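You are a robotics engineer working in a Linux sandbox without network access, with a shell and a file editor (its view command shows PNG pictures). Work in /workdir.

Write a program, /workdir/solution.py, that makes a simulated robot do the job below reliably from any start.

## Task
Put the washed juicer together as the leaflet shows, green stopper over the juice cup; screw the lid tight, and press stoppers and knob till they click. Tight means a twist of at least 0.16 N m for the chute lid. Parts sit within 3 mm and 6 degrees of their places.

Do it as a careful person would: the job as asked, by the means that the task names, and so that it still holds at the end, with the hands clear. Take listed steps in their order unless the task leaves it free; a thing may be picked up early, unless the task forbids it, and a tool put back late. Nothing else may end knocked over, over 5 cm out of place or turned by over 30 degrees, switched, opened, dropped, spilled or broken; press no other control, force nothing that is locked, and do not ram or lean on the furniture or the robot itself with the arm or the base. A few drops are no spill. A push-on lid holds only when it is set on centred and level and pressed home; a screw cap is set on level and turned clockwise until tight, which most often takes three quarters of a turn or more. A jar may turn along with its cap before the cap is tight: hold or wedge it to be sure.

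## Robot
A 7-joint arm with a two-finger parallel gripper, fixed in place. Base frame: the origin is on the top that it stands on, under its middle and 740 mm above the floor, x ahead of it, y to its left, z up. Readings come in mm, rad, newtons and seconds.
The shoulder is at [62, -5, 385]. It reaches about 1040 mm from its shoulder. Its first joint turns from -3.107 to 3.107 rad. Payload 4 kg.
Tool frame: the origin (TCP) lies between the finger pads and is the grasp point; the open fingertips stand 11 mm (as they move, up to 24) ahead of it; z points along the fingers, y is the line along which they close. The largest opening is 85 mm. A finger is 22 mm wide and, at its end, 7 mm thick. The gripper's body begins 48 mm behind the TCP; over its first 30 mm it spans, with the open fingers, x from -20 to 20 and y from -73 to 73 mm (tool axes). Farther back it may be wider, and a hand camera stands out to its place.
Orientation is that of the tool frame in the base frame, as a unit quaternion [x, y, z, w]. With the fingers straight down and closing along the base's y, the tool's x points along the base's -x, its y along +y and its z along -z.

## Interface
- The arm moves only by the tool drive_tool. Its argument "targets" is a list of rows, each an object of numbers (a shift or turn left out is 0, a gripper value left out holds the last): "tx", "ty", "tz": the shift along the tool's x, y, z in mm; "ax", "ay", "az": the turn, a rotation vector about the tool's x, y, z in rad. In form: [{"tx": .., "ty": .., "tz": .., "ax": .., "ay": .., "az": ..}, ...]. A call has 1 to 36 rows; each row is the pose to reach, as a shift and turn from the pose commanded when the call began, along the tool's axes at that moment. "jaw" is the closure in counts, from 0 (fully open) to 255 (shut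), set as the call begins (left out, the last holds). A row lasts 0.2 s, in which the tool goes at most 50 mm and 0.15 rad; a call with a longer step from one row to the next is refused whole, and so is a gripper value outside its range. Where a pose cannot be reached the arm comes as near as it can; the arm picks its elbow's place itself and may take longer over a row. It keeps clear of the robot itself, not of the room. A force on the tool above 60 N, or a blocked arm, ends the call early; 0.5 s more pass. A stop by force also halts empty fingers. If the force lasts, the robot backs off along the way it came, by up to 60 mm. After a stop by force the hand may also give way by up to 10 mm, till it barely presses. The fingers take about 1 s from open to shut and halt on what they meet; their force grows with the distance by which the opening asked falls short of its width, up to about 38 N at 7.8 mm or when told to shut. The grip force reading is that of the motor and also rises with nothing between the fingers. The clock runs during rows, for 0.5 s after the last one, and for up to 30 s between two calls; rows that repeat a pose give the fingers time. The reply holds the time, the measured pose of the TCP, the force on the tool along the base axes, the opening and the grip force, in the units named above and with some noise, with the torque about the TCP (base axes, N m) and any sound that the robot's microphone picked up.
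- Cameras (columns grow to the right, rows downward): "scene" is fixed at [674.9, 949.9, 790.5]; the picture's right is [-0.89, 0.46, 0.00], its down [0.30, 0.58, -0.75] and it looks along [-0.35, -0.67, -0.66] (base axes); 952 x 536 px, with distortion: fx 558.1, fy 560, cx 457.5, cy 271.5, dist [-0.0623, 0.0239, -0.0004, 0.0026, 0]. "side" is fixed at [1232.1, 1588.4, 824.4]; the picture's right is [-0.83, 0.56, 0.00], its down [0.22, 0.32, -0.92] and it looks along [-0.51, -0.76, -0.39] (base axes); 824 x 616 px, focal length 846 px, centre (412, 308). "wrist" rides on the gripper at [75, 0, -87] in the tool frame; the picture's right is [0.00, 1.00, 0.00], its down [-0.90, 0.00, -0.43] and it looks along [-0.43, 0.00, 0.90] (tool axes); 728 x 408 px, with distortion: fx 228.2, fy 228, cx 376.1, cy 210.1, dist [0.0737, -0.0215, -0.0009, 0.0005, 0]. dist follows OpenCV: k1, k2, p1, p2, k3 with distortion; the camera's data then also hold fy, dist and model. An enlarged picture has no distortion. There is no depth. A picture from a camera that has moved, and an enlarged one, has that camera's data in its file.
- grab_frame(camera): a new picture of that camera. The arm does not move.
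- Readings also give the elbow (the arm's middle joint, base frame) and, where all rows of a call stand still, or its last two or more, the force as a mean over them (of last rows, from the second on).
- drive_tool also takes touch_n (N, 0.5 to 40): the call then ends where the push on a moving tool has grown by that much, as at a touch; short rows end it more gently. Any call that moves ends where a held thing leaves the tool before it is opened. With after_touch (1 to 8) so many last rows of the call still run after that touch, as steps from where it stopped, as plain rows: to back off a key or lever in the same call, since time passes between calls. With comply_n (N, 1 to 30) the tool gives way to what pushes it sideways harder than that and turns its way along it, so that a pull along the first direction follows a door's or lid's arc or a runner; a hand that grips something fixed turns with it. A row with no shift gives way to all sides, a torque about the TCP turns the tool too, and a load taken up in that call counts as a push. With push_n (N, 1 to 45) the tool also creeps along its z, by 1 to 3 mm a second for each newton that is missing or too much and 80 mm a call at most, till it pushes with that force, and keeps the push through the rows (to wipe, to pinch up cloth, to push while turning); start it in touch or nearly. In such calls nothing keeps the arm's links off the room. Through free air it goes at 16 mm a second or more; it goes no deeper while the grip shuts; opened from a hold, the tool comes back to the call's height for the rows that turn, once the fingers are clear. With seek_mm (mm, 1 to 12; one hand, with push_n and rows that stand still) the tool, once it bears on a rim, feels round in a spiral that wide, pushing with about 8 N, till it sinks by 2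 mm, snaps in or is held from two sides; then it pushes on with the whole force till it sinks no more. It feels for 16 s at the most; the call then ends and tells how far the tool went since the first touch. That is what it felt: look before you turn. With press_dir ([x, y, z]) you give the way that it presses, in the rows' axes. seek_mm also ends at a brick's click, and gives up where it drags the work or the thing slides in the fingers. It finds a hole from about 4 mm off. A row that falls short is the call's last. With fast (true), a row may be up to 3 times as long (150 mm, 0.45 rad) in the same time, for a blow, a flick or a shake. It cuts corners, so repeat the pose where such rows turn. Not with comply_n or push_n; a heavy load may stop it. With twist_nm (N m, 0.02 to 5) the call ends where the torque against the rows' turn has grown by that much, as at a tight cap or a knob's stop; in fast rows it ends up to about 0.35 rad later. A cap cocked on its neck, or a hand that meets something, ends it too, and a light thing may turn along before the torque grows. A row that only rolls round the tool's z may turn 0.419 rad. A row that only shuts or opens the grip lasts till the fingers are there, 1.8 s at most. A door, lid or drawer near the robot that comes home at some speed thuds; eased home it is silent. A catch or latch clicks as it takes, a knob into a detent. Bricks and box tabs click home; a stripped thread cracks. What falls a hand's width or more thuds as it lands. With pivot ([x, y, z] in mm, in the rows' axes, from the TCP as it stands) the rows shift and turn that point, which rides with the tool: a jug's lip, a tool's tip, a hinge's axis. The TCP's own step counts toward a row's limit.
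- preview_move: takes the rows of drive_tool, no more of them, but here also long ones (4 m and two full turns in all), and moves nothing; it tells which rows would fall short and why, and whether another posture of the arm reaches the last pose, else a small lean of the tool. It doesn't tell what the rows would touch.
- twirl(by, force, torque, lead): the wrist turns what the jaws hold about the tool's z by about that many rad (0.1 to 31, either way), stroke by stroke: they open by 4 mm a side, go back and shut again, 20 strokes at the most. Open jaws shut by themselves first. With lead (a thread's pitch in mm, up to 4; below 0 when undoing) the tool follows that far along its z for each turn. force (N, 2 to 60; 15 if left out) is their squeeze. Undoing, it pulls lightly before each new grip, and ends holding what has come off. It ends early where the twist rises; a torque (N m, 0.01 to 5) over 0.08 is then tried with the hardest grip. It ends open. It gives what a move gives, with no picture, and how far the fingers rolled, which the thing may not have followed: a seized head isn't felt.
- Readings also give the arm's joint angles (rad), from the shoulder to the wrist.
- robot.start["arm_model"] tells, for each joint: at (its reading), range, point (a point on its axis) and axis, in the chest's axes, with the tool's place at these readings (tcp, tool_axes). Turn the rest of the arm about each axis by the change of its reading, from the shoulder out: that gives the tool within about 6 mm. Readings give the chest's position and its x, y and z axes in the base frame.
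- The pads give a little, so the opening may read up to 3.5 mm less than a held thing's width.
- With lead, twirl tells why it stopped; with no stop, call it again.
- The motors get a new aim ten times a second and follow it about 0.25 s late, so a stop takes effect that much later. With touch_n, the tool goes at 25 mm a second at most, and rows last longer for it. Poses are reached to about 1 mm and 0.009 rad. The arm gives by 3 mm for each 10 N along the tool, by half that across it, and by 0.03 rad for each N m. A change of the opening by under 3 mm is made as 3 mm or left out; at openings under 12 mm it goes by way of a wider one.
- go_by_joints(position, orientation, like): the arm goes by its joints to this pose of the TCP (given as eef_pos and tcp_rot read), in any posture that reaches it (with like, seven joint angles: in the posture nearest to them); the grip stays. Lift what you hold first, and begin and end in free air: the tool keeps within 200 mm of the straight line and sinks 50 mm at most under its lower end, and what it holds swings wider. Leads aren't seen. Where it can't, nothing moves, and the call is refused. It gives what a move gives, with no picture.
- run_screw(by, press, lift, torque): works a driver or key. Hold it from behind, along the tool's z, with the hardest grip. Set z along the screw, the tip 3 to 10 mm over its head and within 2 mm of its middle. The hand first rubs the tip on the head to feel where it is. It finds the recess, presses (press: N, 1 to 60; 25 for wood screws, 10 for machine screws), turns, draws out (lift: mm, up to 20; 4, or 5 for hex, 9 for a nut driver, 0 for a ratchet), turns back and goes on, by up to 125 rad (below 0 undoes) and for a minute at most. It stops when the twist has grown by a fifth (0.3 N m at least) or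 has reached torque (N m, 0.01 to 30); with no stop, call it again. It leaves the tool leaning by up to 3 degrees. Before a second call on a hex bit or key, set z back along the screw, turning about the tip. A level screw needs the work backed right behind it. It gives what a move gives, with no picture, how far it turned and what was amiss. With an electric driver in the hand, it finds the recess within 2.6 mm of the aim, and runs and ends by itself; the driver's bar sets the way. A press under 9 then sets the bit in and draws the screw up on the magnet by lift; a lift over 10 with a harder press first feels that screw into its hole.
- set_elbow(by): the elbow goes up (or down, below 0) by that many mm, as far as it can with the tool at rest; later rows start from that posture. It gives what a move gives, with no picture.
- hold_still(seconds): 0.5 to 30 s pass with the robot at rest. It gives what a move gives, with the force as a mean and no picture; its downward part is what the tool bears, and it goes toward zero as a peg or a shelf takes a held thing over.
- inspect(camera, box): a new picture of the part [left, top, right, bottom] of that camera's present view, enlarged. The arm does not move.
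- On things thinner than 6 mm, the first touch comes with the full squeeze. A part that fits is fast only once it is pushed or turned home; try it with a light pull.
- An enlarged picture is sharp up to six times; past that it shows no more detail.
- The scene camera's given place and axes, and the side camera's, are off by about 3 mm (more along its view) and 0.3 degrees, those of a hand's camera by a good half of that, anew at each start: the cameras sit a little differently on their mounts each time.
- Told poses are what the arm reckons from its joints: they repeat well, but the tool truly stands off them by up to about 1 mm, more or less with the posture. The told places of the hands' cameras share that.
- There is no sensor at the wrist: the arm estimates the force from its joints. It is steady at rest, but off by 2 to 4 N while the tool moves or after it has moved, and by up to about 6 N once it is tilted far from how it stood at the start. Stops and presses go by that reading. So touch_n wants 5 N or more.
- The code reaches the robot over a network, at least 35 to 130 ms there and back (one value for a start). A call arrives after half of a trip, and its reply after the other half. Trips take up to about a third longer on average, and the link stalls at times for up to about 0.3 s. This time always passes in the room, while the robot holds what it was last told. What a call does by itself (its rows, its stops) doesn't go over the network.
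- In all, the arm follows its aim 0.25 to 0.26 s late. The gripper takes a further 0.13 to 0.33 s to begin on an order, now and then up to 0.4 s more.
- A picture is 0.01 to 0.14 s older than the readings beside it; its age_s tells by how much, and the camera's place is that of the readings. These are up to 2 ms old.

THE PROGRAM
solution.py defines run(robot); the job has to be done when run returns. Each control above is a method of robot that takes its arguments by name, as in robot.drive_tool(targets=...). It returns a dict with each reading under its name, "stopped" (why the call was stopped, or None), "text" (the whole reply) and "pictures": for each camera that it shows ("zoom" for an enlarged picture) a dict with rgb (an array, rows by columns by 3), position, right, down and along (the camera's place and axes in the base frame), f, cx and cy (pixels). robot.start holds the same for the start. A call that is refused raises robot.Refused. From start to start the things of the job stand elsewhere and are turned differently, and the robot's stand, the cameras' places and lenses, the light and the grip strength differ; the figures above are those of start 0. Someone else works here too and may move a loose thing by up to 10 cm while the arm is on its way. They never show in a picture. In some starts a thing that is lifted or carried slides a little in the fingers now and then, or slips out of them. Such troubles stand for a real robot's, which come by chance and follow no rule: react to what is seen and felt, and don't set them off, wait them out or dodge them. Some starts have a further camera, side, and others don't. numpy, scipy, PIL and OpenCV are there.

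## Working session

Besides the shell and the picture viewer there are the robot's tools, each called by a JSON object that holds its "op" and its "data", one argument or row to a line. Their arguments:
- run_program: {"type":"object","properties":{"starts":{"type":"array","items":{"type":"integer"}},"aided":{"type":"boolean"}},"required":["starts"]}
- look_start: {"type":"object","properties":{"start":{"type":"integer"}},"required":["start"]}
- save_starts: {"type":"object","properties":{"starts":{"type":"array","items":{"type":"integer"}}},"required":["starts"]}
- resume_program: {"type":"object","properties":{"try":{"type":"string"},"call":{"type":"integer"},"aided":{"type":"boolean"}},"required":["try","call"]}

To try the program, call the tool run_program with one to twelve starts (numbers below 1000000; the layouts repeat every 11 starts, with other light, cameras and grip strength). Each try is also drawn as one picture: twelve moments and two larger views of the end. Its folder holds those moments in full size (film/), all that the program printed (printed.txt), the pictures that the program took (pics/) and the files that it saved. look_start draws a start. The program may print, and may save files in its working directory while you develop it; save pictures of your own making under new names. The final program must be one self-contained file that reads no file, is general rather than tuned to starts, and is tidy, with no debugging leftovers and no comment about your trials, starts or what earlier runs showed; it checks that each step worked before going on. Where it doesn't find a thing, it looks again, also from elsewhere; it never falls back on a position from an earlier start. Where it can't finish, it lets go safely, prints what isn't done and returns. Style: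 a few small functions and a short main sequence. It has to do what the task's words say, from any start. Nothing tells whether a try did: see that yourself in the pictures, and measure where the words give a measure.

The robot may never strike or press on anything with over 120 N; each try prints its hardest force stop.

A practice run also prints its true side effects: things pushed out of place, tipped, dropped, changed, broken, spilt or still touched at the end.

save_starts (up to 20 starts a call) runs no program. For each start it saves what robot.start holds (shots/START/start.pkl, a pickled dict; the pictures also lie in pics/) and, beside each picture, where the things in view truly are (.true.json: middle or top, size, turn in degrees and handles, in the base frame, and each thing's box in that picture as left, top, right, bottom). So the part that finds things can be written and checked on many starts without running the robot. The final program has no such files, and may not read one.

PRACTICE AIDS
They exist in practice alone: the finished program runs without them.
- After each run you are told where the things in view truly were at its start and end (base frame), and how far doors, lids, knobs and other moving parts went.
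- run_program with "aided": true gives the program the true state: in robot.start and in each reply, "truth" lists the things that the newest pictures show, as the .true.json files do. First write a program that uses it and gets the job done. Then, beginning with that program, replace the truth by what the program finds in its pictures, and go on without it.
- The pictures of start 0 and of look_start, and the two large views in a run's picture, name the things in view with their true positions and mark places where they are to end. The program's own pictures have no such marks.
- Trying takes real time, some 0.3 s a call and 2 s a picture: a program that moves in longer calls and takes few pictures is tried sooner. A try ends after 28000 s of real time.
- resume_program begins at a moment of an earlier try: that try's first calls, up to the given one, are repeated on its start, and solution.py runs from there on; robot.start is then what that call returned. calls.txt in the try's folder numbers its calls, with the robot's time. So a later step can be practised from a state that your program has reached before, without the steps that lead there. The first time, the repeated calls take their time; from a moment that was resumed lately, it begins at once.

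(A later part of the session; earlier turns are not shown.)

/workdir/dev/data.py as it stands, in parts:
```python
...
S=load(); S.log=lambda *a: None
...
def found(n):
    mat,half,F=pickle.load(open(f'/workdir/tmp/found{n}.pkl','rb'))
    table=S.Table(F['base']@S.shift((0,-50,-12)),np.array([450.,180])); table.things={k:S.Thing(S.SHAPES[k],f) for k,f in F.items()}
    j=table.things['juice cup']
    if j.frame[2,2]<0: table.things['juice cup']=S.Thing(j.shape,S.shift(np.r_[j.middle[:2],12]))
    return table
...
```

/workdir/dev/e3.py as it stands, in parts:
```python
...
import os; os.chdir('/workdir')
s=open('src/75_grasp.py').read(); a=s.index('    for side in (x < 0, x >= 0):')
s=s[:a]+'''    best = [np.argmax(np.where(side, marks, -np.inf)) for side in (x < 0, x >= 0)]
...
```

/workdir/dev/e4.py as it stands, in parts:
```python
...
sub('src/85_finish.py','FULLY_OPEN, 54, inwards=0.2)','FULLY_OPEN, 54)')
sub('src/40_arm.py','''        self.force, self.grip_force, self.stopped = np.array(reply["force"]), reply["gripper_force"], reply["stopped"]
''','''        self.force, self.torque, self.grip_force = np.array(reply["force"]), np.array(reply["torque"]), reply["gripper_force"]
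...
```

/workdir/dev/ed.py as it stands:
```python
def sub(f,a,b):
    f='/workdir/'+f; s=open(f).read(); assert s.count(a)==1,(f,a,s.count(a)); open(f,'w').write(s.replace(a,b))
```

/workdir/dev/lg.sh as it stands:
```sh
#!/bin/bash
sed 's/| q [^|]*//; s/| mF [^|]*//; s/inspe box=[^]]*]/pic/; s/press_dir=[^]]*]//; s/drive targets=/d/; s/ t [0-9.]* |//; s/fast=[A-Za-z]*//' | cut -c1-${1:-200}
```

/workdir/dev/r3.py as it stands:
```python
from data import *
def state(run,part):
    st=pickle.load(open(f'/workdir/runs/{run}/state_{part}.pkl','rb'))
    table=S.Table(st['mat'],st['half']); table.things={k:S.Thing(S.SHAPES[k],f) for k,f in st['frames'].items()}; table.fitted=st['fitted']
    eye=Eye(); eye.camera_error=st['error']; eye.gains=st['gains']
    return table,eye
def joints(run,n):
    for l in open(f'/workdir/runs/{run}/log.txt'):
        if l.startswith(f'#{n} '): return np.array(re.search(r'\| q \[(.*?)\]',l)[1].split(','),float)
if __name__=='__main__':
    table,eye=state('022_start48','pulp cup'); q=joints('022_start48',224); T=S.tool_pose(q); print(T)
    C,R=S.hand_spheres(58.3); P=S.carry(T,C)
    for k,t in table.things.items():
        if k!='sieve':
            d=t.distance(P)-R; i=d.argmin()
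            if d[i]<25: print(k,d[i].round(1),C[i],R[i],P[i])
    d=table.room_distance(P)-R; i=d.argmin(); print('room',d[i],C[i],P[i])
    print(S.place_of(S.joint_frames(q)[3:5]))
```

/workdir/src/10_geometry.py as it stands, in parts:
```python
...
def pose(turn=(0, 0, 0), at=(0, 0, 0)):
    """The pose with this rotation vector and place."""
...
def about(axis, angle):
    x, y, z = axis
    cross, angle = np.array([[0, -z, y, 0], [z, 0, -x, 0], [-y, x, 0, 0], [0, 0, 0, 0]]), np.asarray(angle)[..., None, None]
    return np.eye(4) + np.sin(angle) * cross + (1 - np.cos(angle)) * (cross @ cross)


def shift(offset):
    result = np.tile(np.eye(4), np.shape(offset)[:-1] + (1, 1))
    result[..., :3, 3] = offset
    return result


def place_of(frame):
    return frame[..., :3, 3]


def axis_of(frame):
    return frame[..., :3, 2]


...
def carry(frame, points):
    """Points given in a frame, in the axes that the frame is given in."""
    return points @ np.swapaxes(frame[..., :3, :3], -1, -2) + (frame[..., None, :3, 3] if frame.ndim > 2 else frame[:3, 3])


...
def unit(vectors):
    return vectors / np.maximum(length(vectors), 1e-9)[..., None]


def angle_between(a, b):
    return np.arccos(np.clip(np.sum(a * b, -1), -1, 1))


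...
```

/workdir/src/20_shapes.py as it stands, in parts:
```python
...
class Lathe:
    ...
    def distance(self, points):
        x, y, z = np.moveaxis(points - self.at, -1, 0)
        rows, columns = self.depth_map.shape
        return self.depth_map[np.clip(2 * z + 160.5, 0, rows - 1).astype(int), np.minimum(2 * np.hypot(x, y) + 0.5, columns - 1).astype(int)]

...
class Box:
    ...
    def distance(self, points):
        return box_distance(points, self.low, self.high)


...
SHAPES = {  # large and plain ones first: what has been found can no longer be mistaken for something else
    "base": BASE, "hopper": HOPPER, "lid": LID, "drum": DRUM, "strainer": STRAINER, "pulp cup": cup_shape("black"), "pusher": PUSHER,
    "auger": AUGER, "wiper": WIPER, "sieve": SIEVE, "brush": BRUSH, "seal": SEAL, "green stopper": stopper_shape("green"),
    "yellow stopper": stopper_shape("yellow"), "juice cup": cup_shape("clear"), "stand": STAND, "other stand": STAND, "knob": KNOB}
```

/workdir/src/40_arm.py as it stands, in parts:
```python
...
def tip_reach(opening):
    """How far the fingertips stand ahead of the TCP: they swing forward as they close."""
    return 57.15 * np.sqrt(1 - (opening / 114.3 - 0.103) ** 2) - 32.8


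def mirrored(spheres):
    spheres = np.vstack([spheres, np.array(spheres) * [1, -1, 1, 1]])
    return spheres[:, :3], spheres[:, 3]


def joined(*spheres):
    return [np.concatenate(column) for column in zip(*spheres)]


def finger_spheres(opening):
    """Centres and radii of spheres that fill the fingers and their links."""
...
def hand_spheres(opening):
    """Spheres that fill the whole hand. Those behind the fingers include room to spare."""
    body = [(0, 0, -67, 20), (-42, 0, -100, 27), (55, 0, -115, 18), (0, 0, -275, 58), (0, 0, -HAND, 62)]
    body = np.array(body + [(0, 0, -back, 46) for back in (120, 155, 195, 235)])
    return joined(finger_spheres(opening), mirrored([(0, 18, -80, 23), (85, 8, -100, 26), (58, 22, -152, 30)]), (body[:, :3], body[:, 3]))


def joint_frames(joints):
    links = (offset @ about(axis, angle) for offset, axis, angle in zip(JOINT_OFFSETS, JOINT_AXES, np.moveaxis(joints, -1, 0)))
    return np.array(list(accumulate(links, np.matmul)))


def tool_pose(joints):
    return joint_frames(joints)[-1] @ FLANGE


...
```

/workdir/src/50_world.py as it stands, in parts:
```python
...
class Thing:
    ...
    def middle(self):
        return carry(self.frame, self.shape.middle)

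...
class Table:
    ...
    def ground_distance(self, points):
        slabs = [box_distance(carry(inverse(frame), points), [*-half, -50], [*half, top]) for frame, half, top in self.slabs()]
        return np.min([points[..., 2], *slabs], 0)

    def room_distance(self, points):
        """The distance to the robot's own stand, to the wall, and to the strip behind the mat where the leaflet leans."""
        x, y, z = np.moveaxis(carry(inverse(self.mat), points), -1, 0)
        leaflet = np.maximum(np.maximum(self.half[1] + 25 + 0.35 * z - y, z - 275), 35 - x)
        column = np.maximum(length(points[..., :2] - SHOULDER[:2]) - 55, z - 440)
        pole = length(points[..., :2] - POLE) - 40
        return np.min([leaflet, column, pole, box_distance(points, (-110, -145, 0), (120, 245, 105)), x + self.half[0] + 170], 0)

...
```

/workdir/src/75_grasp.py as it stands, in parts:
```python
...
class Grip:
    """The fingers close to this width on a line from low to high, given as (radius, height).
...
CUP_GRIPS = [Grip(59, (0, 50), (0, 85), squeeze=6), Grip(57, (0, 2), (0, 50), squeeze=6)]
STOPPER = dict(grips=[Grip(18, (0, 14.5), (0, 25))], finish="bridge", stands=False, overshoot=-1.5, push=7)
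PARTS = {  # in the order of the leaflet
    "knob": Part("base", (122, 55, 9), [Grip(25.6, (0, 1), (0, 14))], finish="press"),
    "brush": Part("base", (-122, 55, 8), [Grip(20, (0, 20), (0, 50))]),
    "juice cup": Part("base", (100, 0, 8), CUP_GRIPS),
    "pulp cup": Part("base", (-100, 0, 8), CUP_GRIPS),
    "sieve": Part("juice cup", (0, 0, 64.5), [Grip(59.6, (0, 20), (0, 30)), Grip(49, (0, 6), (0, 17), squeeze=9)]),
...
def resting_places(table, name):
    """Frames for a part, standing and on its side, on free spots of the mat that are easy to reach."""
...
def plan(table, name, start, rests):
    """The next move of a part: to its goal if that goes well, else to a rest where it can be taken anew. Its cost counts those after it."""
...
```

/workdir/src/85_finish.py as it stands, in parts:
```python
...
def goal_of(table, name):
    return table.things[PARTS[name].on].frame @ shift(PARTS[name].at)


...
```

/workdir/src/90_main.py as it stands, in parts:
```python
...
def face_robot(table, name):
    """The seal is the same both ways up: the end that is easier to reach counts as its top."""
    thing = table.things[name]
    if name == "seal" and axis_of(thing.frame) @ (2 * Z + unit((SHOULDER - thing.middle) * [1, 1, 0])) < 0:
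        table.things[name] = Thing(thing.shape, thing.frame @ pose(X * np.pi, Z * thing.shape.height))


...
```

```bash
cd /workdir && sed -n '232,250p;281,310p' runs/026_start74/log.txt | sed 's/| mF [^|]*//; s/inspe box=[^]]*]/pic/; s/drive targets=/d/' | cut -c1-330
```

```text
plan pulp cup 10 7.7
#160 d10 fast=True jaw=36 t 312.6 | p [608.5, -237.3, 111.4] | F [-0.7, -0.4, -0.1] | T [0.03, 0.04, 0.12] | w 73.1 | gf 0.1 | q [-0.497, 1.005, 0.0, 1.23, -0.209, 0.941, -1.299] | 
#161 pic  TRUE [620.0, -205.0, 41.0] tilt 89 yaw -21.0
doubtful [] []
#162 pic  TRUE [620.0, -205.0, 41.0] tilt 89 yaw -21.0
before pulp cup 0.66 0.73 [ 0. -1.  0.] [ 620.77 -205.18   41.12] [-0.34 -0.94  0.03]
#163 d2 touch_n=10 t 314.3 | p [609.3, -236.0, 112.1] | F [-0.6, -0.4, 0.1] | T [-0.03, -0.08, 0.03] | w 73.1 | gf 0.0 | q [-0.494, 1.009, 0.002, 1.22, -0.206, 0.953, -1.299] | 
#164 d2 touch_n=10 t 315.2 | p [609.9, -237.4, 111.8] | F [-0.9, -0.4, 0.0] | T [-0.03, -0.06, -0.04] | w 73.1 | gf 0.0 | q [-0.496, 1.011, 0.002, 1.215, -0.206, 0.956, -1.299] | 
#165 d2 touch_n=10 t 316.2 | p [609.8, -237.3, 111.7] | F [-1.0, -0.5, -0.4] | T [-0.09, -0.02, -0.01] | w 73.1 | gf 0.1 | q [-0.497, 1.005, -0.002, 1.229, -0.208, 0.939, -1.293] | 
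#166 d4 touch_n=9 t 319.2 | p [612.2, -226.2, 52.4] | F [-0.9, -1.1, 0.6] | T [0.09, 0.1, -0.01] | w 73.1 | gf 0.0 | q [-0.48, 1.098, -0.002, 1.244, -0.229, 0.831, -1.288] | 
#167 d2 touch_n=10 t 320.1 | p [613.4, -227.9, 52.6] | F [-0.6, -0.4, -0.7] | T [-0.03, 0.02, 0.04] | w 73.1 | gf 0.0 | q [-0.478, 1.107, 0.0, 1.223, -0.223, 0.853, -1.286] | 
#168 d2 touch_n=10 t 321.1 | p [612.5, -227.3, 52.5] | F [-1.0, -0.4, -0.7] | T [0.04, -0.14, -0.06] | w 73.1 | gf 0.0 | q [-0.48, 1.098, -0.002, 1.243, -0.229, 0.833, -1.288] | 
#169 d1 jaw=96 t 323.0 | p [612.5, -227.4, 52.5] | F [-0.9, -0.4, -0.7] | T [0.04, -0.14, -0.06] | w 59.0 | gf 21.6 | q [-0.48, 1.098, -0.002, 1.243, -0.229, 0.833, -1.288] | 
#170 pic  TRUE [620.0, -205.0, 41.0] tilt 89 yaw -20.0 true-believed in tool [0.11 0.96 0.04] tilt 88.5
held pulp cup correction [ 0.39 -0.2  -0.01]
#171 d3 fast=False t 324.3 | p [613.1, -227.2, 103.2] | F [0.0, 0.5, -0.9] | T [-0.17, 0.08, 0.01] | w 51.8 | gf 0.1 | q [-0.473, 1.014, 0.012, 1.241, -0.225, 0.916, -1.304] | stopped in row 3 the held thing left the tool; the commanded pose is now the measured one | 
TROUBLE pulp cup: it slipped out of the fingers
#172 d4 t 325.8 | p [609.2, -237.1, 162.7] | F [-0.3, 0.2, -1.2] | T [-0.15, 0.05, -0.13] | w 51.8 | gf 0.0 | q [-0.483, 0.929, 0.026, 1.211, -0.22, 1.033, -1.309] | 
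#173 d7 fast=True t 327.9 | p [437.5, -260.3, 399.7] | F [-1.4, -0.2, -0.4] | T [0.01, -0.13, -0.03] | w 51.8 | gf 0.1 | q [-0.442, 0.171, 0.117, 1.738, 0.094, 0.942, -1.086] | 
plan pulp cup 10 7.7
#203 d10 fast=True jaw=36 t 382.9 | p [600.5, -253.9, 111.1] | F [-1.4, 0.2, -0.4] | T [-0.06, -0.01, -0.11] | w 72.7 | gf 0.1 | q [-0.164, 1.119, 0.798, 1.257, -0.969, 1.203, -0.852] | 
#204 pic  TRUE [612.0, -224.0, 41.0] tilt 89 yaw -23.0
doubtful [] []
#205 pic  TRUE [612.0, -224.0, 41.0] tilt 89 yaw -23.0
before pulp cup 0.68 0.73 [ 0. -1.  0.] [ 613.11 -223.14   40.45] [-0.38 -0.92  0.01]
#206 d2 touch_n=10 t 384.8 | p [599.8, -256.0, 110.1] | F [-0.9, 0.3, 0.6] | T [-0.03, 0.03, -0.06] | w 72.7 | gf 0.0 | q [-0.175, 1.121, 0.794, 1.255, -0.974, 1.206, -0.852] | 
#207 d2 touch_n=10 t 385.7 | p [599.0, -255.8, 110.6] | F [-0.8, -0.1, 0.3] | T [-0.04, -0.07, -0.05] | w 72.7 | gf 0.1 | q [-0.175, 1.122, 0.796, 1.246, -0.967, 1.216, -0.86] | 
#208 d2 touch_n=10 t 386.7 | p [600.8, -254.8, 111.0] | F [-1.1, 0.0, 0.0] | T [-0.02, -0.12, 0.02] | w 72.7 | gf 0.1 | q [-0.171, 1.119, 0.792, 1.255, -0.972, 1.206, -0.853] | 
#209 d4 touch_n=9 t 389.7 | p [603.4, -245.4, 51.4] | F [-0.6, -0.2, 0.8] | T [-0.12, 0.15, 0.02] | w 72.7 | gf 0.2 | q [-0.175, 1.208, 0.742, 1.251, -1.014, 1.122, -0.84] | 
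#210 d2 touch_n=10 t 390.6 | p [604.5, -245.6, 51.6] | F [-1.4, 0.4, -0.3] | T [-0.16, -0.16, -0.04] | w 72.7 | gf 0.1 | q [-0.176, 1.206, 0.74, 1.253, -1.016, 1.117, -0.831] | 
#211 d2 touch_n=10 t 391.6 | p [604.5, -244.5, 51.3] | F [-1.5, 0.1, -0.4] | T [-0.09, -0.18, 0.03] | w 72.7 | gf 0.0 | q [-0.173, 1.206, 0.74, 1.257, -1.019, 1.114, -0.838] | 
#212 d1 jaw=96 t 393.5 | p [604.5, -244.6, 51.5] | F [-1.4, 0.1, -0.2] | T [-0.09, -0.18, 0.03] | w 58.0 | gf 20.9 | q [-0.173, 1.206, 0.74, 1.257, -1.018, 1.115, -0.838] | 
#213 pic  TRUE [613.0, -224.0, 41.0] tilt 89 yaw -22.0 true-believed in tool [ 0.59  0.23 -0.8 ] tilt 89.6
held pulp cup correction [ 0.69 -0.69 -0.07]
#214 d3 fast=False t 394.8 | p [604.2, -245.0, 101.4] | F [1.0, -0.3, -0.2] | T [-0.11, 0.3, -0.07] | w 58.0 | gf 21.0 | q [-0.155, 1.131, 0.785, 1.26, -0.981, 1.189, -0.866] | 
#215 set_e by=200 t 397.1 | p [604.5, -245.0, 101.7] | F [0.8, 0.3, 0.8] | T [-0.15, 0.27, -0.11] | w 58.0 | gf 20.5 | q [-0.487, 1.019, 0.072, 1.241, -0.312, 0.93, -1.248] | out of reach, approached as far as the arm can row 1 | 
#216 d27 fast=False t 403.3 | p [481.4, 69.6, 238.9] | F [1.9, -2.6, -2.7] | T [0.56, 0.03, 0.29] | w 58.0 | gf 21.5 | q [-0.665, 1.002, -0.052, 2.199, -1.457, 1.326, -2.503] | 
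#217 d11 fast=False t 406.1 | p [445.4, 89.4, 124.9] | F [2.5, -3.9, 18.0] | T [0.16, 0.73, 0.3] | w 58.0 | gf 20.7 | q [-0.689, 1.471, -0.056, 2.384, -1.819, 1.433, -2.435] | 
#218 d2 fast=False t 407.1 | p [445.4, 89.7, 124.7] | F [3.3, -6.2, 37.9] | T [-0.33, 1.66, 0.56] | w 58.0 | gf 21.3 | q [-0.688, 1.471, -0.056, 2.382, -1.819, 1.433, -2.436] | 
#219 d3 fast=False t 408.2 | p [442.3, 89.1, 157.5] | F [0.6, -2.6, -2.4] | T [0.24, -0.13, 0.2] | w 58.0 | gf 21.4 | q [-0.707, 1.414, -0.059, 2.447, -1.799, 1.445, -2.405] | 
#220 d27 fast=False t 414.5 | p [539.3, -122.5, 179.3] | F [0.5, -0.8, -0.3] | T [0.16, 0.06, -0.09] | w 58.0 | gf 20.9 | q [-0.522, 0.885, 0.056, 1.431, -0.572, 1.215, -1.597] | 
#221 d11 fast=False t 417.3 | p [604.0, -243.8, 80.4] | F [-0.6, -0.1, -0.1] | T [-0.1, -0.05, -0.1] | w 58.0 | gf 20.9 | q [-0.48, 1.051, 0.072, 1.246, -0.309, 0.894, -1.251] | 
#222 d2 touch_n=10 t 418.9 | p [604.7, -243.6, 58.8] | F [-0.6, -0.8, 0.3] | T [0.06, -0.06, -0.01] | w 58.0 | gf 21.2 | q [-0.49, 1.087, 0.059, 1.248, -0.323, 0.853, -1.23] | 
#223 d4 touch_n=7 t 420.6 | p [604.7, -243.9, 51.7] | F [-0.3, -0.3, 0.8] | T [-0.06, 0.12, -0.04] | w 58.0 | gf 21.1 | q [-0.487, 1.101, 0.063, 1.241, -0.321, 0.848, -1.229] | stopped in row 4 TOUCH | 
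down off [ 0.32 -0.25 -0.06]
TROUBLE pulp cup: the arm does not get there
#224 d5 touch_n=7 t 421.8 | p [604.8, -244.0, 51.7] | F [-0.8, 0.0, 0.6] | T [0.01, 0.11, -0.14] | w 58.0 | gf 20.5 | q [-0.485, 1.101, 0.065, 1.239, -0.321, 0.852, -1.229] | stopped in row 3 TOUCH | 
#225 d1 jaw=48 t 423.0 | p [603.8, -243.7, 51.4] | F [-0.4, 0.1, -0.4] | T [0.06, 0.13, -0.01] | w 69.1 | gf 0.1 | q [-0.487, 1.101, 0.065, 1.243, -0.323, 0.848, -1.227] | 
#226 d4 t 424.4 | p [599.9, -254.1, 110.5] | F [-0.2, 0.4, -1.1] | T [-0.02, 0.02, 0.02] | w 69.1 | gf 0.1 | q [-0.496, 1.005, 0.082, 1.236, -0.311, 0.953, -1.236] | 
```

```bash
cd /workdir && sed -n '346,405p' runs/026_start75/log.txt | dev/lg.sh 230
```

```text
plan yellow stopper 8 10.2
#240 d13  jaw=159 p [594.6, 354.7, 163.5] | F [0.6, 0.9, -0.6] | T [-0.07, 0.13, 0.24] | w 32.0 | gf 0.1 | 
#241 d4  jaw=159 p [596.9, 355.8, 99.2] | F [0.8, -0.3, -0.1] | T [0.18, 0.18, 0.34] | w 32.0 | gf 0.1 | 
#242 pic  TRUE [569.0, 365.0, 21.0] tilt 90 yaw -110.0
doubtful [] []
#243 pic  TRUE [569.0, 365.0, 21.0] tilt 90 yaw -110.0
before yellow stopper 0.51 0.53 [-1.  0.  0.] [570.83 365.03  20.99] [ 0.94 -0.34  0.01]
#244 d2 touch_n=10 p [596.6, 356.3, 99.1] | F [0.5, 0.6, -0.1] | T [0.0, 0.09, 0.3] | w 32.0 | gf 0.0 | 
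#245 d2 touch_n=10 p [596.1, 355.3, 99.2] | F [0.4, 1.7, 0.3] | T [-0.19, 0.12, 0.29] | w 32.0 | gf 0.1 | 
#246 d2 touch_n=10 p [596.9, 355.8, 98.7] | F [0.4, 1.4, -0.3] | T [-0.16, 0.21, 0.24] | w 32.0 | gf 0.0 | 
#247 d4 touch_n=9 p [586.1, 359.5, 39.7] | F [0.5, 0.8, -1.0] | T [-0.03, 0.13, 0.3] | w 32.0 | gf 0.0 | 
#248 d2 touch_n=10 p [586.0, 359.8, 40.6] | F [-0.3, 2.4, 0.7] | T [-0.28, -0.02, 0.39] | w 32.0 | gf 0.1 | 
#249 d2 touch_n=10 p [586.0, 359.1, 39.6] | F [-0.2, 1.8, 1.2] | T [-0.2, 0.02, 0.36] | w 32.0 | gf 0.0 | 
#250 d1 jaw=224 p [586.0, 359.1, 39.6] | F [-0.1, 1.9, 1.3] | T [-0.2, 0.03, 0.35] | w 17.2 | gf 21.0 | 
#251 pic  TRUE [569.0, 365.0, 21.0] tilt 90 yaw -110.0 true-believed in tool [ 1.63 -0.27  0.3 ] tilt 89.6
held yellow stopper correction [ 0.65 -0.29  0.15]
#252 d3  p [585.8, 359.6, 89.5] | F [-0.9, 0.8, -0.2] | T [-0.07, -0.09, 0.23] | w 16.8 | gf 20.7 | 
#253 d28  p [386.3, 118.5, 263.0] | F [1.2, 0.8, -1.5] | T [0.11, 0.39, 0.53] | w 16.8 | gf 20.5 | 
#254 d12  p [362.1, 98.9, 217.9] | F [0.9, -0.6, 0.1] | T [-0.04, 0.29, 0.46] | w 16.8 | gf 20.5 | 
#255 pic  TRUE [353.0, 115.0, 217.0] tilt 11 yaw -49.0 true-believed in tool [-15.85  -0.1   -3.17] tilt 0.3
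aim drum [-1.4   0.79 -0.91]
#256 pic  TRUE [353.0, 115.0, 217.0] tilt 11 yaw -49.0 true-believed in tool [-15.85  -0.1   -3.17] tilt 0.3
kept load_07
slid? 5.3 0.52
#257 d3  p [361.9, 99.0, 267.8] | F [1.1, -0.9, -1.0] | T [0.2, 0.37, 0.39] | w 16.8 | gf 20.1 | 
#258 d26  p [536.1, 247.6, 222.3] | F [-0.6, 1.7, -1.6] | T [-0.15, -0.05, 0.35] | w 16.8 | gf 20.7 | 
#259 d14  p [586.5, 359.5, 67.2] | F [-0.2, 0.6, 0.2] | T [-0.07, 0.05, 0.19] | w 16.8 | gf 20.3 | 
#260 d2 touch_n=10 p [586.7, 359.5, 45.0] | F [0.3, 0.0, 0.7] | T [0.01, 0.07, 0.18] | w 16.8 | gf 20.7 | 
#261 d1 touch_n=7 p [586.7, 359.4, 41.3] | F [0.4, 1.7, 0.0] | T [-0.15, 0.04, 0.29] | w 16.8 | gf 20.1 | 
down off [0.02 0.19 1.58]
TROUBLE yellow stopper: it slid in the fingers
#262 d6 touch_n=7 p [588.0, 359.3, 37.3] | F [0.1, 1.4, 1.0] | T [-0.09, -0.11, 0.25] | w 16.8 | gf 20.0 | stopped in row 5 TOUCH | 
#263 d1 jaw=172 p [586.3, 358.9, 37.5] | F [0.0, 1.9, 0.8] | T [-0.14, -0.09, 0.3] | w 28.0 | gf 0.1 | 
#264 d4 p [597.0, 355.9, 96.9] | F [0.0, 0.9, -0.1] | T [-0.03, 0.03, 0.22] | w 28.0 | gf 0.0 | 
#265 d13  p [590.6, 343.4, 163.1] | F [-0.1, 1.9, -0.1] | T [-0.21, 0.12, 0.34] | w 28.0 | gf 0.0 | 
#266 d4  p [593.5, 345.1, 152.8] | F [0.3, 0.9, -1.0] | T [-0.19, 0.22, 0.25] | w 28.0 | gf 0.0 | 
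#267 pic  TRUE [600.0, 355.0, 14.0] tilt 180 yaw -16.0
#268 d10  p [551.3, 343.0, 153.2] | F [-0.3, 1.8, 1.8] | T [-0.24, 0.12, -0.04] | w 28.0 | gf 0.1 | 
#269 pic  TRUE [600.0, 355.0, 14.0] tilt 180 yaw -16.0
#270 d12  p [497.2, 346.1, 141.8] | F [0.5, 1.1, -0.2] | T [-0.12, 0.15, -0.01] | w 28.0 | gf 0.0 | 
#271 d9  p [539.4, 367.7, 152.6] | F [0.6, -0.2, 1.0] | T [0.11, 0.26, 0.18] | w 28.0 | gf 0.0 | 
#272 pic  TRUE [600.0, 355.0, 14.0] tilt 180 yaw -16.0
study yellow stopper [0.14] [583.94 360.85  18.47] [ 0.97 -0.24  0.05]
#273 d7  p [338.6, 449.6, 400.5] | F [-0.4, 0.8, 1.0] | T [-0.14, 0.2, 0.07] | w 28.0 | gf 0.1 | 
#274 pic  TRUE [600.0, 355.0, 14.0] tilt 180 yaw -16.0
#275 d5  p [490.0, 347.6, 399.1] | F [-0.4, 0.5, -0.3] | T [-0.01, -0.05, 0.14] | w 28.0 | gf 0.1 | 
#276 pic  TRUE [600.0, 355.0, 14.0] tilt 180 yaw -16.0
#277 d5  p [339.4, 245.0, 400.5] | F [-0.9, 1.0, 0.9] | T [-0.23, -0.03, 0.09] | w 28.0 | gf 0.0 | 
#278 pic  TRUE [600.0, 355.0, 14.0] tilt 180 yaw -16.0
#279 d5  p [489.5, 143.7, 399.8] | F [-1.3, 0.5, 0.6] | T [-0.09, -0.15, 0.16] | w 28.0 | gf 0.1 | 
#280 pic  TRUE [600.0, 355.0, 14.0] tilt 180 yaw -16.0
TROUBLE yellow stopper: it is not where I last saw it
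#281 d4 p [500.7, 128.9, 456.7] | F [0.0, 1.2, 0.0] | T [-0.16, 0.11, 0.27] | w 28.0 | gf 0.1 | 
#282 d14  p [623.2, 333.4, 147.4] | F [-0.1, 1.0, 1.3] | T [-0.21, 0.12, 0.33] | w 28.0 | gf 0.1 | 
#283 pic  TRUE [600.0, 355.0, 14.0] tilt 180 yaw -16.0
#284 d12  p [574.8, 347.6, 153.2] | F [1.6, 0.5, -0.2] | T [0.06, 0.33, -0.15] | w 28.0 | gf 0.0 | 
#285 d4  p [581.0, 376.0, 147.8] | F [0.9, 0.0, 0.6] | T [0.15, 0.16, 0.15] | w 28.0 | gf 0.0 | 
#286 pic  TRUE [600.0, 355.0, 14.0] tilt 180 yaw -16.0
study yellow stopper [0.67] [601.35 354.4   13.92] [ 0.  0. -1.]
plan yellow stopper 8 inf
```

```bash
cd /workdir && ls runs/026_start74 runs/026_start74/film | head -60; cd dev; export OMP_NUM_THREADS=1 OPENBLAS_NUM_THREADS=1; python3 - <<'E'
from r3 import *
table,eye=state('026_start74','juice cup'); q=joints('026_start74',218); T=S.tool_pose(q); print(T)
C,R=S.hand_spheres(58.3); P=S.carry(T,C)
for k,t in table.things.items():
    d=t.distance(P)-R; i=d.argmin()
    if d[i]<40: print(k,d[i].round(1),C[i],R[i],P[i], t.middle)
d=table.room_distance(P)-R; i=d.argmin(); print('room',d[i],C[i],P[i])
d=table.ground_distance(P)-R; i=d.argmin(); print('ground',d[i],C[i],P[i])
print(S.place_of(S.joint_frames(q)[3:5]))
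print(table.things['base'].frame, S.goal_of(table,'pulp cup'))
for k,t in table.things.items(): print(k,t.middle)
E
```

```text
runs/026_start74:
calls.txt
film
film.png
load_01.pkl
load_02.pkl
load_03.pkl
log.txt
pics
printed.txt
solution.py
state_brush.pkl
state_juice cup.pkl
state_knob.pkl
state_survey.pkl

runs/026_start74/film:
00_0s.png
01_32s.png
02_89s.png
03_128s.png
04_167s.png
05_212s.png
06_296s.png
07_368s.png
08_471s.png
09_656s.png
10_815s.png
11_969s.png
[[  0.16   0.71   0.69 445.37]
 [  0.14  -0.71   0.7   89.2 ]
 [  0.98  -0.01  -0.21 124.34]
 [  0.     0.     0.     1.  ]]
base 13.5 [ 10.   -35.15  18.4 ] 1.0 [434.67 128.17 130.8 ] [452.42 197.31  88.  ]
brush 5.5 [ -6.   -39.15 -26.6 ] 10.0 [398.38  97.48 124.62] [397.91  76.3   68.  ]
room 78.49760960132156 [   0.     0.  -309.6] [ 232.58 -126.17  189.06]
ground 65.17836208856225 [ -42.    0. -100.] [370.01  13.85 104.18]
[[ 383.53 -265.94  426.93]
 [ 232.58 -126.17  189.06]]
[[ -0.    -1.     0.   452.42]
 [  1.    -0.     0.   197.31]
 [  0.     0.     1.    12.  ]
 [  0.     0.     0.     1.  ]] [[ -0.    -1.     0.   452.42]
 [  1.    -0.     0.    97.31]
 [  0.     0.     1.    20.  ]
 [  0.     0.     0.     1.  ]]
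base [452.42 197.31  88.  ]
hopper [387.56 572.49  32.  ]
lid [387.82 427.4   68.  ]
drum [ 381.42 -203.62   39.5 ]
strainer [640.04 -83.66  51.5 ]
pulp cup [ 577.26 -325.5    29.4 ]
pusher [511.58 451.24  59.  ]
auger [673.81 328.38  48.  ]
wiper [512.36 -50.3   45.  ]
sieve [588.56 426.46  27.  ]
seal [570.51 353.39  22.  ]
green stopper [679.26  83.03  21.2 ]
yellow stopper [550.85 510.3   20.61]
stand [612.57 297.2   17.  ]
other stand [612.38  97.18  17.  ]
knob [397.01 319.95  30.45]
brush [397.91  76.3   68.  ]
juice cup [452.61 297.8   62.5 ]
```

```bash
cd /workdir && sed -n '539,592p' runs/026_start74/log.txt | dev/lg.sh 230 | tail -42
```

```text
#421 pic  TRUE [618.0, -224.0, 41.0] tilt 89 yaw -17.0 true-believed in tool [-1.31  0.45 -0.52] tilt 89.7
held pulp cup correction [-1.23 -0.8   0.15]
#422 d3  p [610.7, -248.0, 101.7] | F [-0.2, 0.3, -0.4] | T [-0.21, -0.13, -0.13] | w 58.3 | gf 23.8 | 
#423 d28  p [487.2, 66.5, 242.3] | F [1.7, -2.0, -3.5] | T [0.45, -0.27, 0.05] | w 58.3 | gf 23.8 | 
#424 d11  p [445.5, 91.2, 125.4] | F [1.7, -2.1, 16.8] | T [-0.19, 0.74, 0.34] | w 58.3 | gf 23.8 | 
#425 d2  p [445.8, 91.2, 124.9] | F [3.4, -0.7, 30.4] | T [-0.15, 1.44, 0.17] | w 58.3 | gf 23.8 | 
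#426 pic  TRUE [454.0, 98.0, 100.0] tilt 0 yaw 113.0 true-believed in tool [0.05 1.39 0.29] tilt 1.0
aim base [-0.28  0.05  0.01]
#427 d3 touch_n=10 p [446.1, 91.8, 125.5] | F [0.7, -1.6, 2.9] | T [0.12, 0.08, 0.14] | w 58.3 | gf 23.9 | stopped in row 1 TOUCH | 
#428 d12 touch_n=7 p [446.3, 91.8, 125.4] | F [-0.2, -1.2, 2.9] | T [0.17, 0.1, 0.03] | w 58.3 | gf 23.4 | stopped in row 3 TOUCH | 
down off [ 1.54  1.93 38.11]
#429 d12 touch_n=10 p [446.4, 92.1, 125.4] | F [-0.4, -1.2, 3.1] | T [0.0, 0.08, 0.0] | w 58.3 | gf 23.4 | stopped in row 3 TOUCH | 
down off [ 1.64  2.23 38.11]
#430 d12 touch_n=10 p [446.4, 91.9, 125.7] | F [-0.1, -1.0, 2.3] | T [0.05, 0.13, 0.01] | w 58.3 | gf 23.3 | stopped in row 3 TOUCH | 
down off [ 1.64  2.03 38.41]
#431 d2 touch_n=10 p [445.9, 89.1, 127.6] | F [1.1, -1.1, -2.6] | T [0.26, -0.05, 0.11] | w 58.3 | gf 23.7 | 
#432 d2 touch_n=10 p [446.1, 90.5, 129.3] | F [0.5, -1.3, -3.3] | T [0.39, -0.23, 0.0] | w 58.3 | gf 23.0 | 
#433 d2 touch_n=10 p [446.1, 89.1, 128.8] | F [0.7, -1.3, -2.8] | T [0.26, -0.21, 0.12] | w 58.3 | gf 23.3 | 
#434 d13 touch_n=10 p [446.3, 89.7, 126.6] | F [-0.3, -2.4, -1.3] | T [0.2, -0.23, 0.05] | w 58.3 | gf 23.5 | stopped in row 4 TOUCH | 
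down off [ 1.54 -0.17 39.31]
#435 d2 touch_n=10 p [443.1, 89.9, 128.7] | F [0.4, -2.5, -3.1] | T [0.38, -0.11, 0.12] | w 58.3 | gf 24.0 | 
#436 d2 touch_n=10 p [443.8, 89.9, 130.1] | F [-0.5, -2.3, -3.2] | T [0.28, -0.14, -0.1] | w 58.3 | gf 23.6 | 
#437 d13 touch_n=10 p [443.5, 90.0, 126.4] | F [0.6, -1.3, -0.1] | T [0.18, 0.0, 0.04] | w 58.3 | gf 23.5 | stopped in row 4 TOUCH | 
down off [-1.26  0.13 39.11]
#438 d2 touch_n=10 p [444.2, 90.7, 128.8] | F [0.7, -1.5, -2.1] | T [0.3, -0.15, 0.03] | w 58.3 | gf 23.6 | 
#439 d2 touch_n=10 p [445.5, 91.6, 129.6] | F [0.1, -1.7, -2.1] | T [0.2, -0.12, 0.07] | w 58.3 | gf 23.6 | 
#440 d2 touch_n=10 p [444.3, 90.5, 129.5] | F [0.2, -2.1, -2.2] | T [0.3, -0.1, 0.16] | w 58.3 | gf 23.0 | 
#441 d13 touch_n=10 p [444.5, 90.6, 125.7] | F [0.0, -1.3, 0.4] | T [0.33, 0.01, 0.1] | w 58.3 | gf 24.1 | stopped in row 4 TOUCH | 
down off [-0.26  0.73 38.41]
#442 d2 touch_n=10 p [444.7, 88.6, 128.9] | F [0.0, -1.2, -2.2] | T [0.37, -0.12, -0.11] | w 58.3 | gf 23.5 | 
#443 d13 touch_n=10 p [444.7, 88.8, 126.3] | F [-0.4, -0.9, 0.4] | T [0.33, -0.12, -0.02] | w 58.3 | gf 23.5 | stopped in row 4 TOUCH | 
down off [-0.06 -1.07 39.01]
#444 d3  p [444.9, 89.4, 176.3] | F [-0.2, -1.9, -2.9] | T [0.42, -0.32, 0.03] | w 58.3 | gf 23.5 | 
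#445 d27  p [546.4, -125.5, 180.6] | F [1.5, -0.8, -0.7] | T [0.07, 0.23, -0.01] | w 58.3 | gf 24.2 | 
#446 d11  p [610.1, -248.8, 80.0] | F [-0.2, 0.1, 0.8] | T [-0.12, 0.12, -0.03] | w 58.3 | gf 23.1 | 
#447 d2 touch_n=10 p [610.3, -249.1, 58.3] | F [-0.9, 0.2, -0.4] | T [-0.16, -0.1, 0.07] | w 58.3 | gf 23.3 | 
#448 d2 touch_n=10 p [609.2, -249.1, 58.5] | F [0.0, -0.2, -0.4] | T [0.0, -0.01, 0.03] | w 58.3 | gf 23.6 | 
#449 d2 touch_n=10 p [610.6, -247.9, 56.9] | F [-0.3, -0.7, -0.2] | T [0.11, -0.03, 0.06] | w 58.3 | gf 23.7 | 
#450 d4 touch_n=7 p [609.8, -249.1, 51.2] | F [-0.2, 0.5, 2.1] | T [0.01, 0.09, 0.06] | w 58.3 | gf 23.2 | stopped in row 4 TOUCH | 
down off [-0.08 -0.53  0.3 ]
TROUBLE pulp cup: it does not go in
#451 d5 touch_n=7 p [610.1, -248.8, 51.1] | F [0.1, 0.5, 2.0] | T [-0.07, 0.02, -0.01] | w 58.3 | gf 23.7 | stopped in row 3 TOUCH | 
```

```bash
cd /workdir && cp -r src tmp/src_before_027 && cat dev/ed.py dev/s3.py dev/s4.py dev/kin.py
```

```text
def sub(f,a,b):
    f='/workdir/'+f; s=open(f).read(); assert s.count(a)==1,(f,a,s.count(a)); open(f,'w').write(s.replace(a,b))
from r3 import *
import time
names=list(S.PARTS); name=sys.argv[1]; i=names.index(name)
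table,eye=state('023_start61',names[i-1]); shape=S.SHAPES[name]
allr=list(S.resting_places(table,name)); rests=[r for r in allr if r[2,2]<.99]
f=rests[4] if len(sys.argv)<3 else S.shift(np.r_[S.carry(rests[4],shape.middle)[:2],12+shape.height])@S.about(S.X,np.pi)
table.things[name]=t=S.Thing(shape,f); S.face_robot(table,name); t=table.things[name]
print(t.middle,S.axis_of(t.frame), S.carry(S.inverse(table.mat),t.middle))
for k,o in table.things.items():
    d=S.length(o.middle[:2]-t.middle[:2])
    if d<200: print(k,o.middle,round(d))
p=S.PARTS[name].grips[0]; tools,cost=S.holds(shape,p)
lean=(np.degrees(S.angle_between(S.axis_of(tools[:,0]),-S.Z))/11.25).round()*11.25
pk=S.awkwardness(table,t.frame@tools,p.width,p.opened,name).min(1)
pl=S.awkwardness(table,S.goal_of(table,name)@tools,p.width,p.released,name).min(1)
st=[S.awkwardness(table,r@tools,p.width,p.released,name).min(1) for r in allr[5:]]
print('lean n cost pick goal | rests | sums')
for l in np.unique(lean): m=lean==l; print(l,m.sum(),np.array([cost[m].min(),pk[m].min(),pl[m].min()]),np.array([s[m].min() for s in st]),np.array([(cost+pk+s)[m].min() for s in st]))
# odd poses: does the planner get each part home?
from r3 import *
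import time
from multiprocessing import Pool
names=list(S.PARTS)
def one(job):
    run,name,kind=job; cv2.setNumThreads(1); t0=time.process_time()
    i=names.index(name); table,eye=state(run,names[i-1] if i else 'survey'); shape=S.SHAPES[name]
    rests=[r for r in S.resting_places(table,name) if r[2,2]<.99]; rests[4]=rests[5]
    if kind=='inv':
        f=S.shift(np.r_[S.carry(rests[4],shape.middle)[:2],12+shape.height])@S.about(S.X,np.pi)
    else:
        m=S.carry(rests[4],shape.middle); f=S.shift(m)@S.about(S.Z,kind)@S.shift(-m)@rests[4]
    out=[]
    for _ in range(4):
        table.things[name]=S.Thing(shape,f); S.face_robot(table,name)
        mv=S.plan(table,name,table.things[name].frame,S.resting_places(table,name))
        if not mv.grip: out.append('STUCK'); break
        out.append('g%d l%.0f c%.0f>%s'%(S.PARTS[name].grips.index(mv.grip),np.degrees(S.angle_between(S.axis_of(mv.hold),-S.Z)),mv.cost,'goal' if mv.final else '%.0f'%np.degrees(np.arccos(np.clip(mv.goal[2,2],-1,1))))); f=mv.goal
        if mv.final: break
    return f'{name} {kind} {out} {time.process_time()-t0:.0f}s'
if __name__=='__main__':
    jobs=[(sys.argv[1],n,k) for n in (sys.argv[2:] or names) if n not in('drum','green stopper','pulp cup') for k in (2.4,'inv') if not(k=='inv' and n in('brush','yellow stopper','seal','auger','lid'))]
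    with Pool(2) as p:
        for o in p.imap(one,jobs): print(o,flush=True)
# kinematic stand-in: whole job without vision
from data import *
import time,traceback
from multiprocessing import Pool
from scipy.spatial.transform import Rotation as R
LOW,HIGH=np.array([[-3.1,-2.2,-3.1,-2.55,-3.1,-2.07,-3.1],[3.1,2.2,3.1,2.55,3.1,2.07,3.1]])
class Fake:
    class Refused(Exception): pass
    def __init__(s,n):
        st=pickle.load(open(f'/workdir/shots/{n}/start.pkl','rb')); s.q=np.array(st['joint angles']); s.T=S.tool_pose(s.q); s.w=85.; s.t=0; s.notes=[]; s.start=s.reply(); s.byj=0; s.elb=0; s.arm=None; s.table=None; s.watch=None
    def reply(s,text='',stopped=None):
        return {'tcp_rot':R.from_matrix(s.T[:3,:3]).as_quat(),'eef_pos':s.T[:3,3],'joint angles':s.q,'elbow':S.joint_frames(s.q)[3][:3,3],'grip_width':s.w,'force':[0,0,0],'gripper_force':20*(s.w<84),'torque':[0,0,0],'text':text,'stopped':stopped}
    def path(s,targets):
        P=s.T@S.pose([[r['ax'],r['ay'],r['az']] for r in targets],[[r['tx'],r['ty'],r['tz']] for r in targets]); D=S.paced(np.concatenate([s.T[None],P]),20,.07)
        return D,S.followed(s.q,D)
    def preview_move(s,targets):
        D,Q=s.path(targets); return {'text':'ok' if ((Q>LOW)&(Q<HIGH)).all() else 'fall short'}
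    def check(s,Q,free):
        if not ((Q>LOW)&(Q<HIGH)).all(): s.notes.append(f'LIMIT {s.watch} {Q[0]} {Q[-1]} '+'>'.join(f.name for f in traceback.extract_stack()[-8:-3]))
        F=S.joint_frames(Q); el=F[3][:,2,3].min()
        if el<340: s.notes.append(f'ELBOW {s.watch} {el:.0f}')
        if free:
            g=s.table.clearance(F[-1]@S.FLANGE,S.joined(S.hand_spheres(s.w),s.arm.load_spheres()))
            if g.min()<min(g[0],g[-1],4)-2: s.notes.append(f'GAP {s.watch} {g[0]:.0f} {g.min():.0f} {g[-1]:.0f}')
    def drive_tool(s,targets,jaw=None,**k):
        D,Q=s.path(targets); s.check(Q,'fast' in k); s.q=Q[-1]; s.T=D[-1]; s.t+=.2*len(targets)+.65
        if S.length(S.place_of(S.tool_pose(s.q))-S.place_of(s.T))>3: s.notes.append(f'UNREACHED {s.watch} {s.q}')
        if jaw is not None: s.w=85*(1-jaw/255)
        return s.reply()
    def go_by_joints(s,position,orientation,like):
        s.check(np.linspace(s.q,like,10),True); s.t+=1+np.abs(like-s.q).max()/.35; s.q=np.array(like); s.T=S.tool_pose(s.q); s.byj+=1; return s.reply()
    def set_elbow(s,by):
        s.elb+=1; s.t+=2
        for i in range(150):
            F=S.joint_frames(s.q); ax=np.einsum('nij,nj->ni',F[:,:3,:3],S.JOINT_AXES); J=np.c_[np.cross(ax,s.T[:3,3]-S.place_of(F))/1000,ax]; nv=np.linalg.svd(J.T)[2][-1]
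            h=lambda q:S.joint_frames(q)[3][2,3]; q=max((S.followed(s.q+d*nv,s.T[None])[0] for d in(.04,-.04)),key=h)
            if h(q)<h(s.q)+.05 or not((q>LOW)&(q<HIGH)).all(): break
            s.q=q
        return s.reply()
    def twirl(s,**k): return s.reply(stopped='torque asked for')
def one(n):
    cv2.setNumThreads(1); t0=time.process_time()
    table=found(n)
    if n==0: table.things['knob']=S.Thing(S.KNOB,S.pose((0,np.pi/2,0),(542,-45,12.8)))
    r=Fake(n); arm=S.Arm(r); r.arm=arm; r.table=table; arm.picture=lambda *a,**k:None
    for k,t in table.things.items():
        if 'stopper' in k and abs(t.frame[2,2])<.4:
            a=S.unit(S.axis_of(t.frame)*[1,1,0]); table.things[k]=S.Thing(t.shape,S.pose(np.cross(S.Z,a)*np.pi/2,np.r_[t.middle[:2],21])@S.shift(-t.shape.middle))
    L=[]; S.log=lambda *a: L.append(f'{r.watch}:'+' '.join(str(x) for x in a)) if a[0]=='route' or a[0]=='plan' and a[2]>2 and a[3]>18 else 0
    S.print=lambda *a: L.append('!!'+str(a[0]))
    S.study=lambda arm,table,name: S.close_views(arm,table,name); S.lower=lambda arm,part,seated: arm.glide(seated,step=4)
    def seating(table,name,views):
        g=S.goal_of(table,name); return -3.8 if S.length(S.place_of(g)-S.place_of(table.things[name].frame))<5 else None
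    S.seating=seating; S.check_surroundings=lambda *a:0; S.last_look=lambda arm,table,name,v: table.things[name]; S.refine=lambda t,*a,**k:t; S.has_slid=lambda *a:False; S.check_load=lambda *a:0; S.keep=lambda *a,**k:0; S.dump=lambda v:0
    sj=arm.set_jaw
    def set_jaw(w):
        sj(w); p=S.PARTS.get(r.watch)
        for g in p.grips if p else ():
            if w==g.width-g.squeeze: arm.opening=r.w=g.width
    arm.set_jaw=set_jaw
    def pd(arm,table,name,*a,pd=pd0): pd(arm,table,name,*a); arm.clicks=1
    S.press_down=pd
    try:
        things=table.things; table.things={}; S.survey(arm,table,S.whole_length(table,10)); table.things=things
        for k in S.PARTS: S.fit_part(arm,table,k)
    except S.Trouble as t: L.append(f'STOP {t}')
    return f'== {n} t {r.t:.0f} byj {r.byj} elbow {r.elb} cpu {time.process_time()-t0:.0f}\n  '+'\n  '.join(x[:220] for x in (L+r.notes)[:14])
pd0=S.press_down
if __name__=='__main__':
    with Pool(2) as p:
        for o in p.imap(one,[int(a) for a in sys.argv[1:]]): print(o,flush=True)
```

```bash
cd /workdir/dev && cat > s8.py <<'E'
# plan chains for all layouts
from data import *
from multiprocessing import Pool
def one(n):
    cv2.setNumThreads(1); table=found(n); out=[]
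    if n==0: table.things['knob']=S.Thing(S.KNOB,S.pose((0,np.pi/2,0),(542,-45,12.8)))
    for k,t in table.things.items():
        if 'stopper' in k and abs(t.frame[2,2])<.4:
            a=S.unit(S.axis_of(t.frame)*[1,1,0]); table.things[k]=S.Thing(t.shape,S.pose(np.cross(S.Z,a)*np.pi/2,np.r_[t.middle[:2],21])@S.shift(-t.shape.middle))
    for name in S.PARTS:
        o=[]
        for _ in range(4):
            S.face_robot(table,name)
            mv=S.plan(table,name,table.things[name].frame,S.resting_places(table,name))
            if not mv.grip: o.append('STUCK'); table.things[name]=S.Thing(S.SHAPES[name],S.goal_of(table,name)); break
            o.append('l%.0f z%.0f c%.0f'%(np.degrees(S.angle_between(S.axis_of(mv.hold),-S.Z)),mv.hold[2,3],mv.cost)); table.things[name]=S.Thing(S.SHAPES[name],mv.goal)
            if mv.final: break
        out.append(f'{n} {name}: '+' > '.join(o))
    return '\n'.join(out)
if __name__=='__main__':
    with Pool(2) as p:
        for o in p.imap(one,range(11)): print(o,flush=True)
E
export OMP_NUM_THREADS=1 OPENBLAS_NUM_THREADS=1; time timeout 550 python3 s8.py > ../tmp/plans_before.txt; grep -c . ../tmp/plans_before.txt; grep ">\|STUCK" ../tmp/plans_before.txt
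```

```text
165
1 pulp cup: l90 z64 c9 > l23 z75 c5
1 sieve: l45 z33 c15 > l0 z42 c8
3 sieve: l45 z34 c15 > l0 z42 c8
3 green stopper: l113 z17 c19 > l68 z33 c9
4 seal: l56 z25 c22 > l0 z33 c6
5 pusher: l112 z64 c11 > l68 z84 c6
6 pulp cup: l90 z64 c11 > l68 z69 c6
6 sieve: l34 z35 c14 > l0 z42 c8
6 yellow stopper: l79 z19 c17 > l68 z33 c9
6 green stopper: l79 z19 c18 > l67 z33 c10
7 seal: l56 z23 c18 > l0 z33 c6
8 pulp cup: l90 z64 c12 > l79 z66 c8
9 green stopper: l79 z19 c17 > l56 z38 c9
10 seal: l45 z27 c18 > l0 z33 c6
10 pusher: l124 z68 c12 > l68 z84 c6
real	5m56.704s
user	10m39.385s
sys	0m6.678s
```

```bash
cd /workdir/dev && python3 - <<'E'
from ed import sub
sub('src/40_arm.py','''    body = np.array(body + [(0, 0, -back, 46) for back in (120, 155, 195, 235)])
    return joined(finger_spheres(opening), mirrored([(0, 18, -80, 23), (85, 8, -100, 26), (58, 22, -152, 30)]), (body[:, :3], body[:, 3]))''',
'''    body = np.array(body + [(0, 0, -back, 46) for back in (120, 155, 195, 235)])
    inner_links = [(x, 13.2 + (opening / 2 - 5.7) * share, (tip_reach(opening) + 33) * share - 77.5, 7)
                   for x in (-13, 13) for share in (0.4, 0.6, 0.8, 1)]
    sides = mirrored(inner_links + [(0, 18, -80, 23), (85, 8, -100, 26), (58, 22, -152, 30)])
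    return joined(finger_spheres(opening), sides, (body[:, :3], body[:, 3]))''')
sub('src/75_grasp.py','''STOPPER = dict(grips=[Grip(18, (0, 14.5), (0, 25))], finish=''','''STOPPER = dict(grips=[Grip(18, (0, 14.5), (0, 25)), Grip(10, (0, 1.5), (0, 12.5))], finish=''')
E
cat > s9.py <<'E'
# inverted small parts, on the mat and on the table just off its edge
from r3 import *
import time
from multiprocessing import Pool
names=list(S.PARTS)
def chain(table,name,f):
    shape=S.SHAPES[name]; out=[]
    for _ in range(5):
        table.things[name]=S.Thing(shape,f); S.face_robot(table,name)
        mv=S.plan(table,name,table.things[name].frame,S.resting_places(table,name))
        if not mv.grip: out.append('STUCK'); break
        out.append('g%d l%.0f z%.0f c%.0f>%s'%(S.PARTS[name].grips.index(mv.grip),np.degrees(S.angle_between(S.axis_of(mv.hold),-S.Z)),mv.hold[2,3],mv.cost,'goal' if mv.final else '%.0f'%np.degrees(np.arccos(np.clip(mv.goal[2,2],-1,1))))); f=mv.goal
        if mv.final: break
    return out
def one(job):
    run,name,where=job; cv2.setNumThreads(1); t0=time.process_time()
    i=names.index(name); table,eye=state(run,names[i-1] if i else 'survey'); shape=S.SHAPES[name]
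    spot=np.array(where) if where else S.carry(S.resting_places(table,name)[-1],shape.middle)*[1,1,0]+[0,0,12]
    f=S.shift(spot+S.Z*shape.height)@S.about(S.X,np.pi)
    return f'{name} {spot} {chain(table,name,f)} {time.process_time()-t0:.0f}s'
if __name__=='__main__':
    jobs=[('026_start75','yellow stopper',(601,354,0)),('026_start75','yellow stopper',None),('026_start73','green stopper',None),('026_start73','knob',None)]
    with Pool(2) as p:
        for o in p.imap(one,jobs): print(o,flush=True)
E
export OMP_NUM_THREADS=1 OPENBLAS_NUM_THREADS=1; timeout 500 python3 s9.py
```

```text
yellow stopper [601 354   0] ['STUCK'] 10s
yellow stopper [458.53 455.22  12.  ] ['STUCK'] 10s
green stopper [ 553.71 -197.6    12.  ] ['STUCK'] 10s
knob [ 553.71 -197.6    12.  ] ['g0 l124 z-7 c21>90', 'g0 l34 z27 c11>goal'] 10s
```

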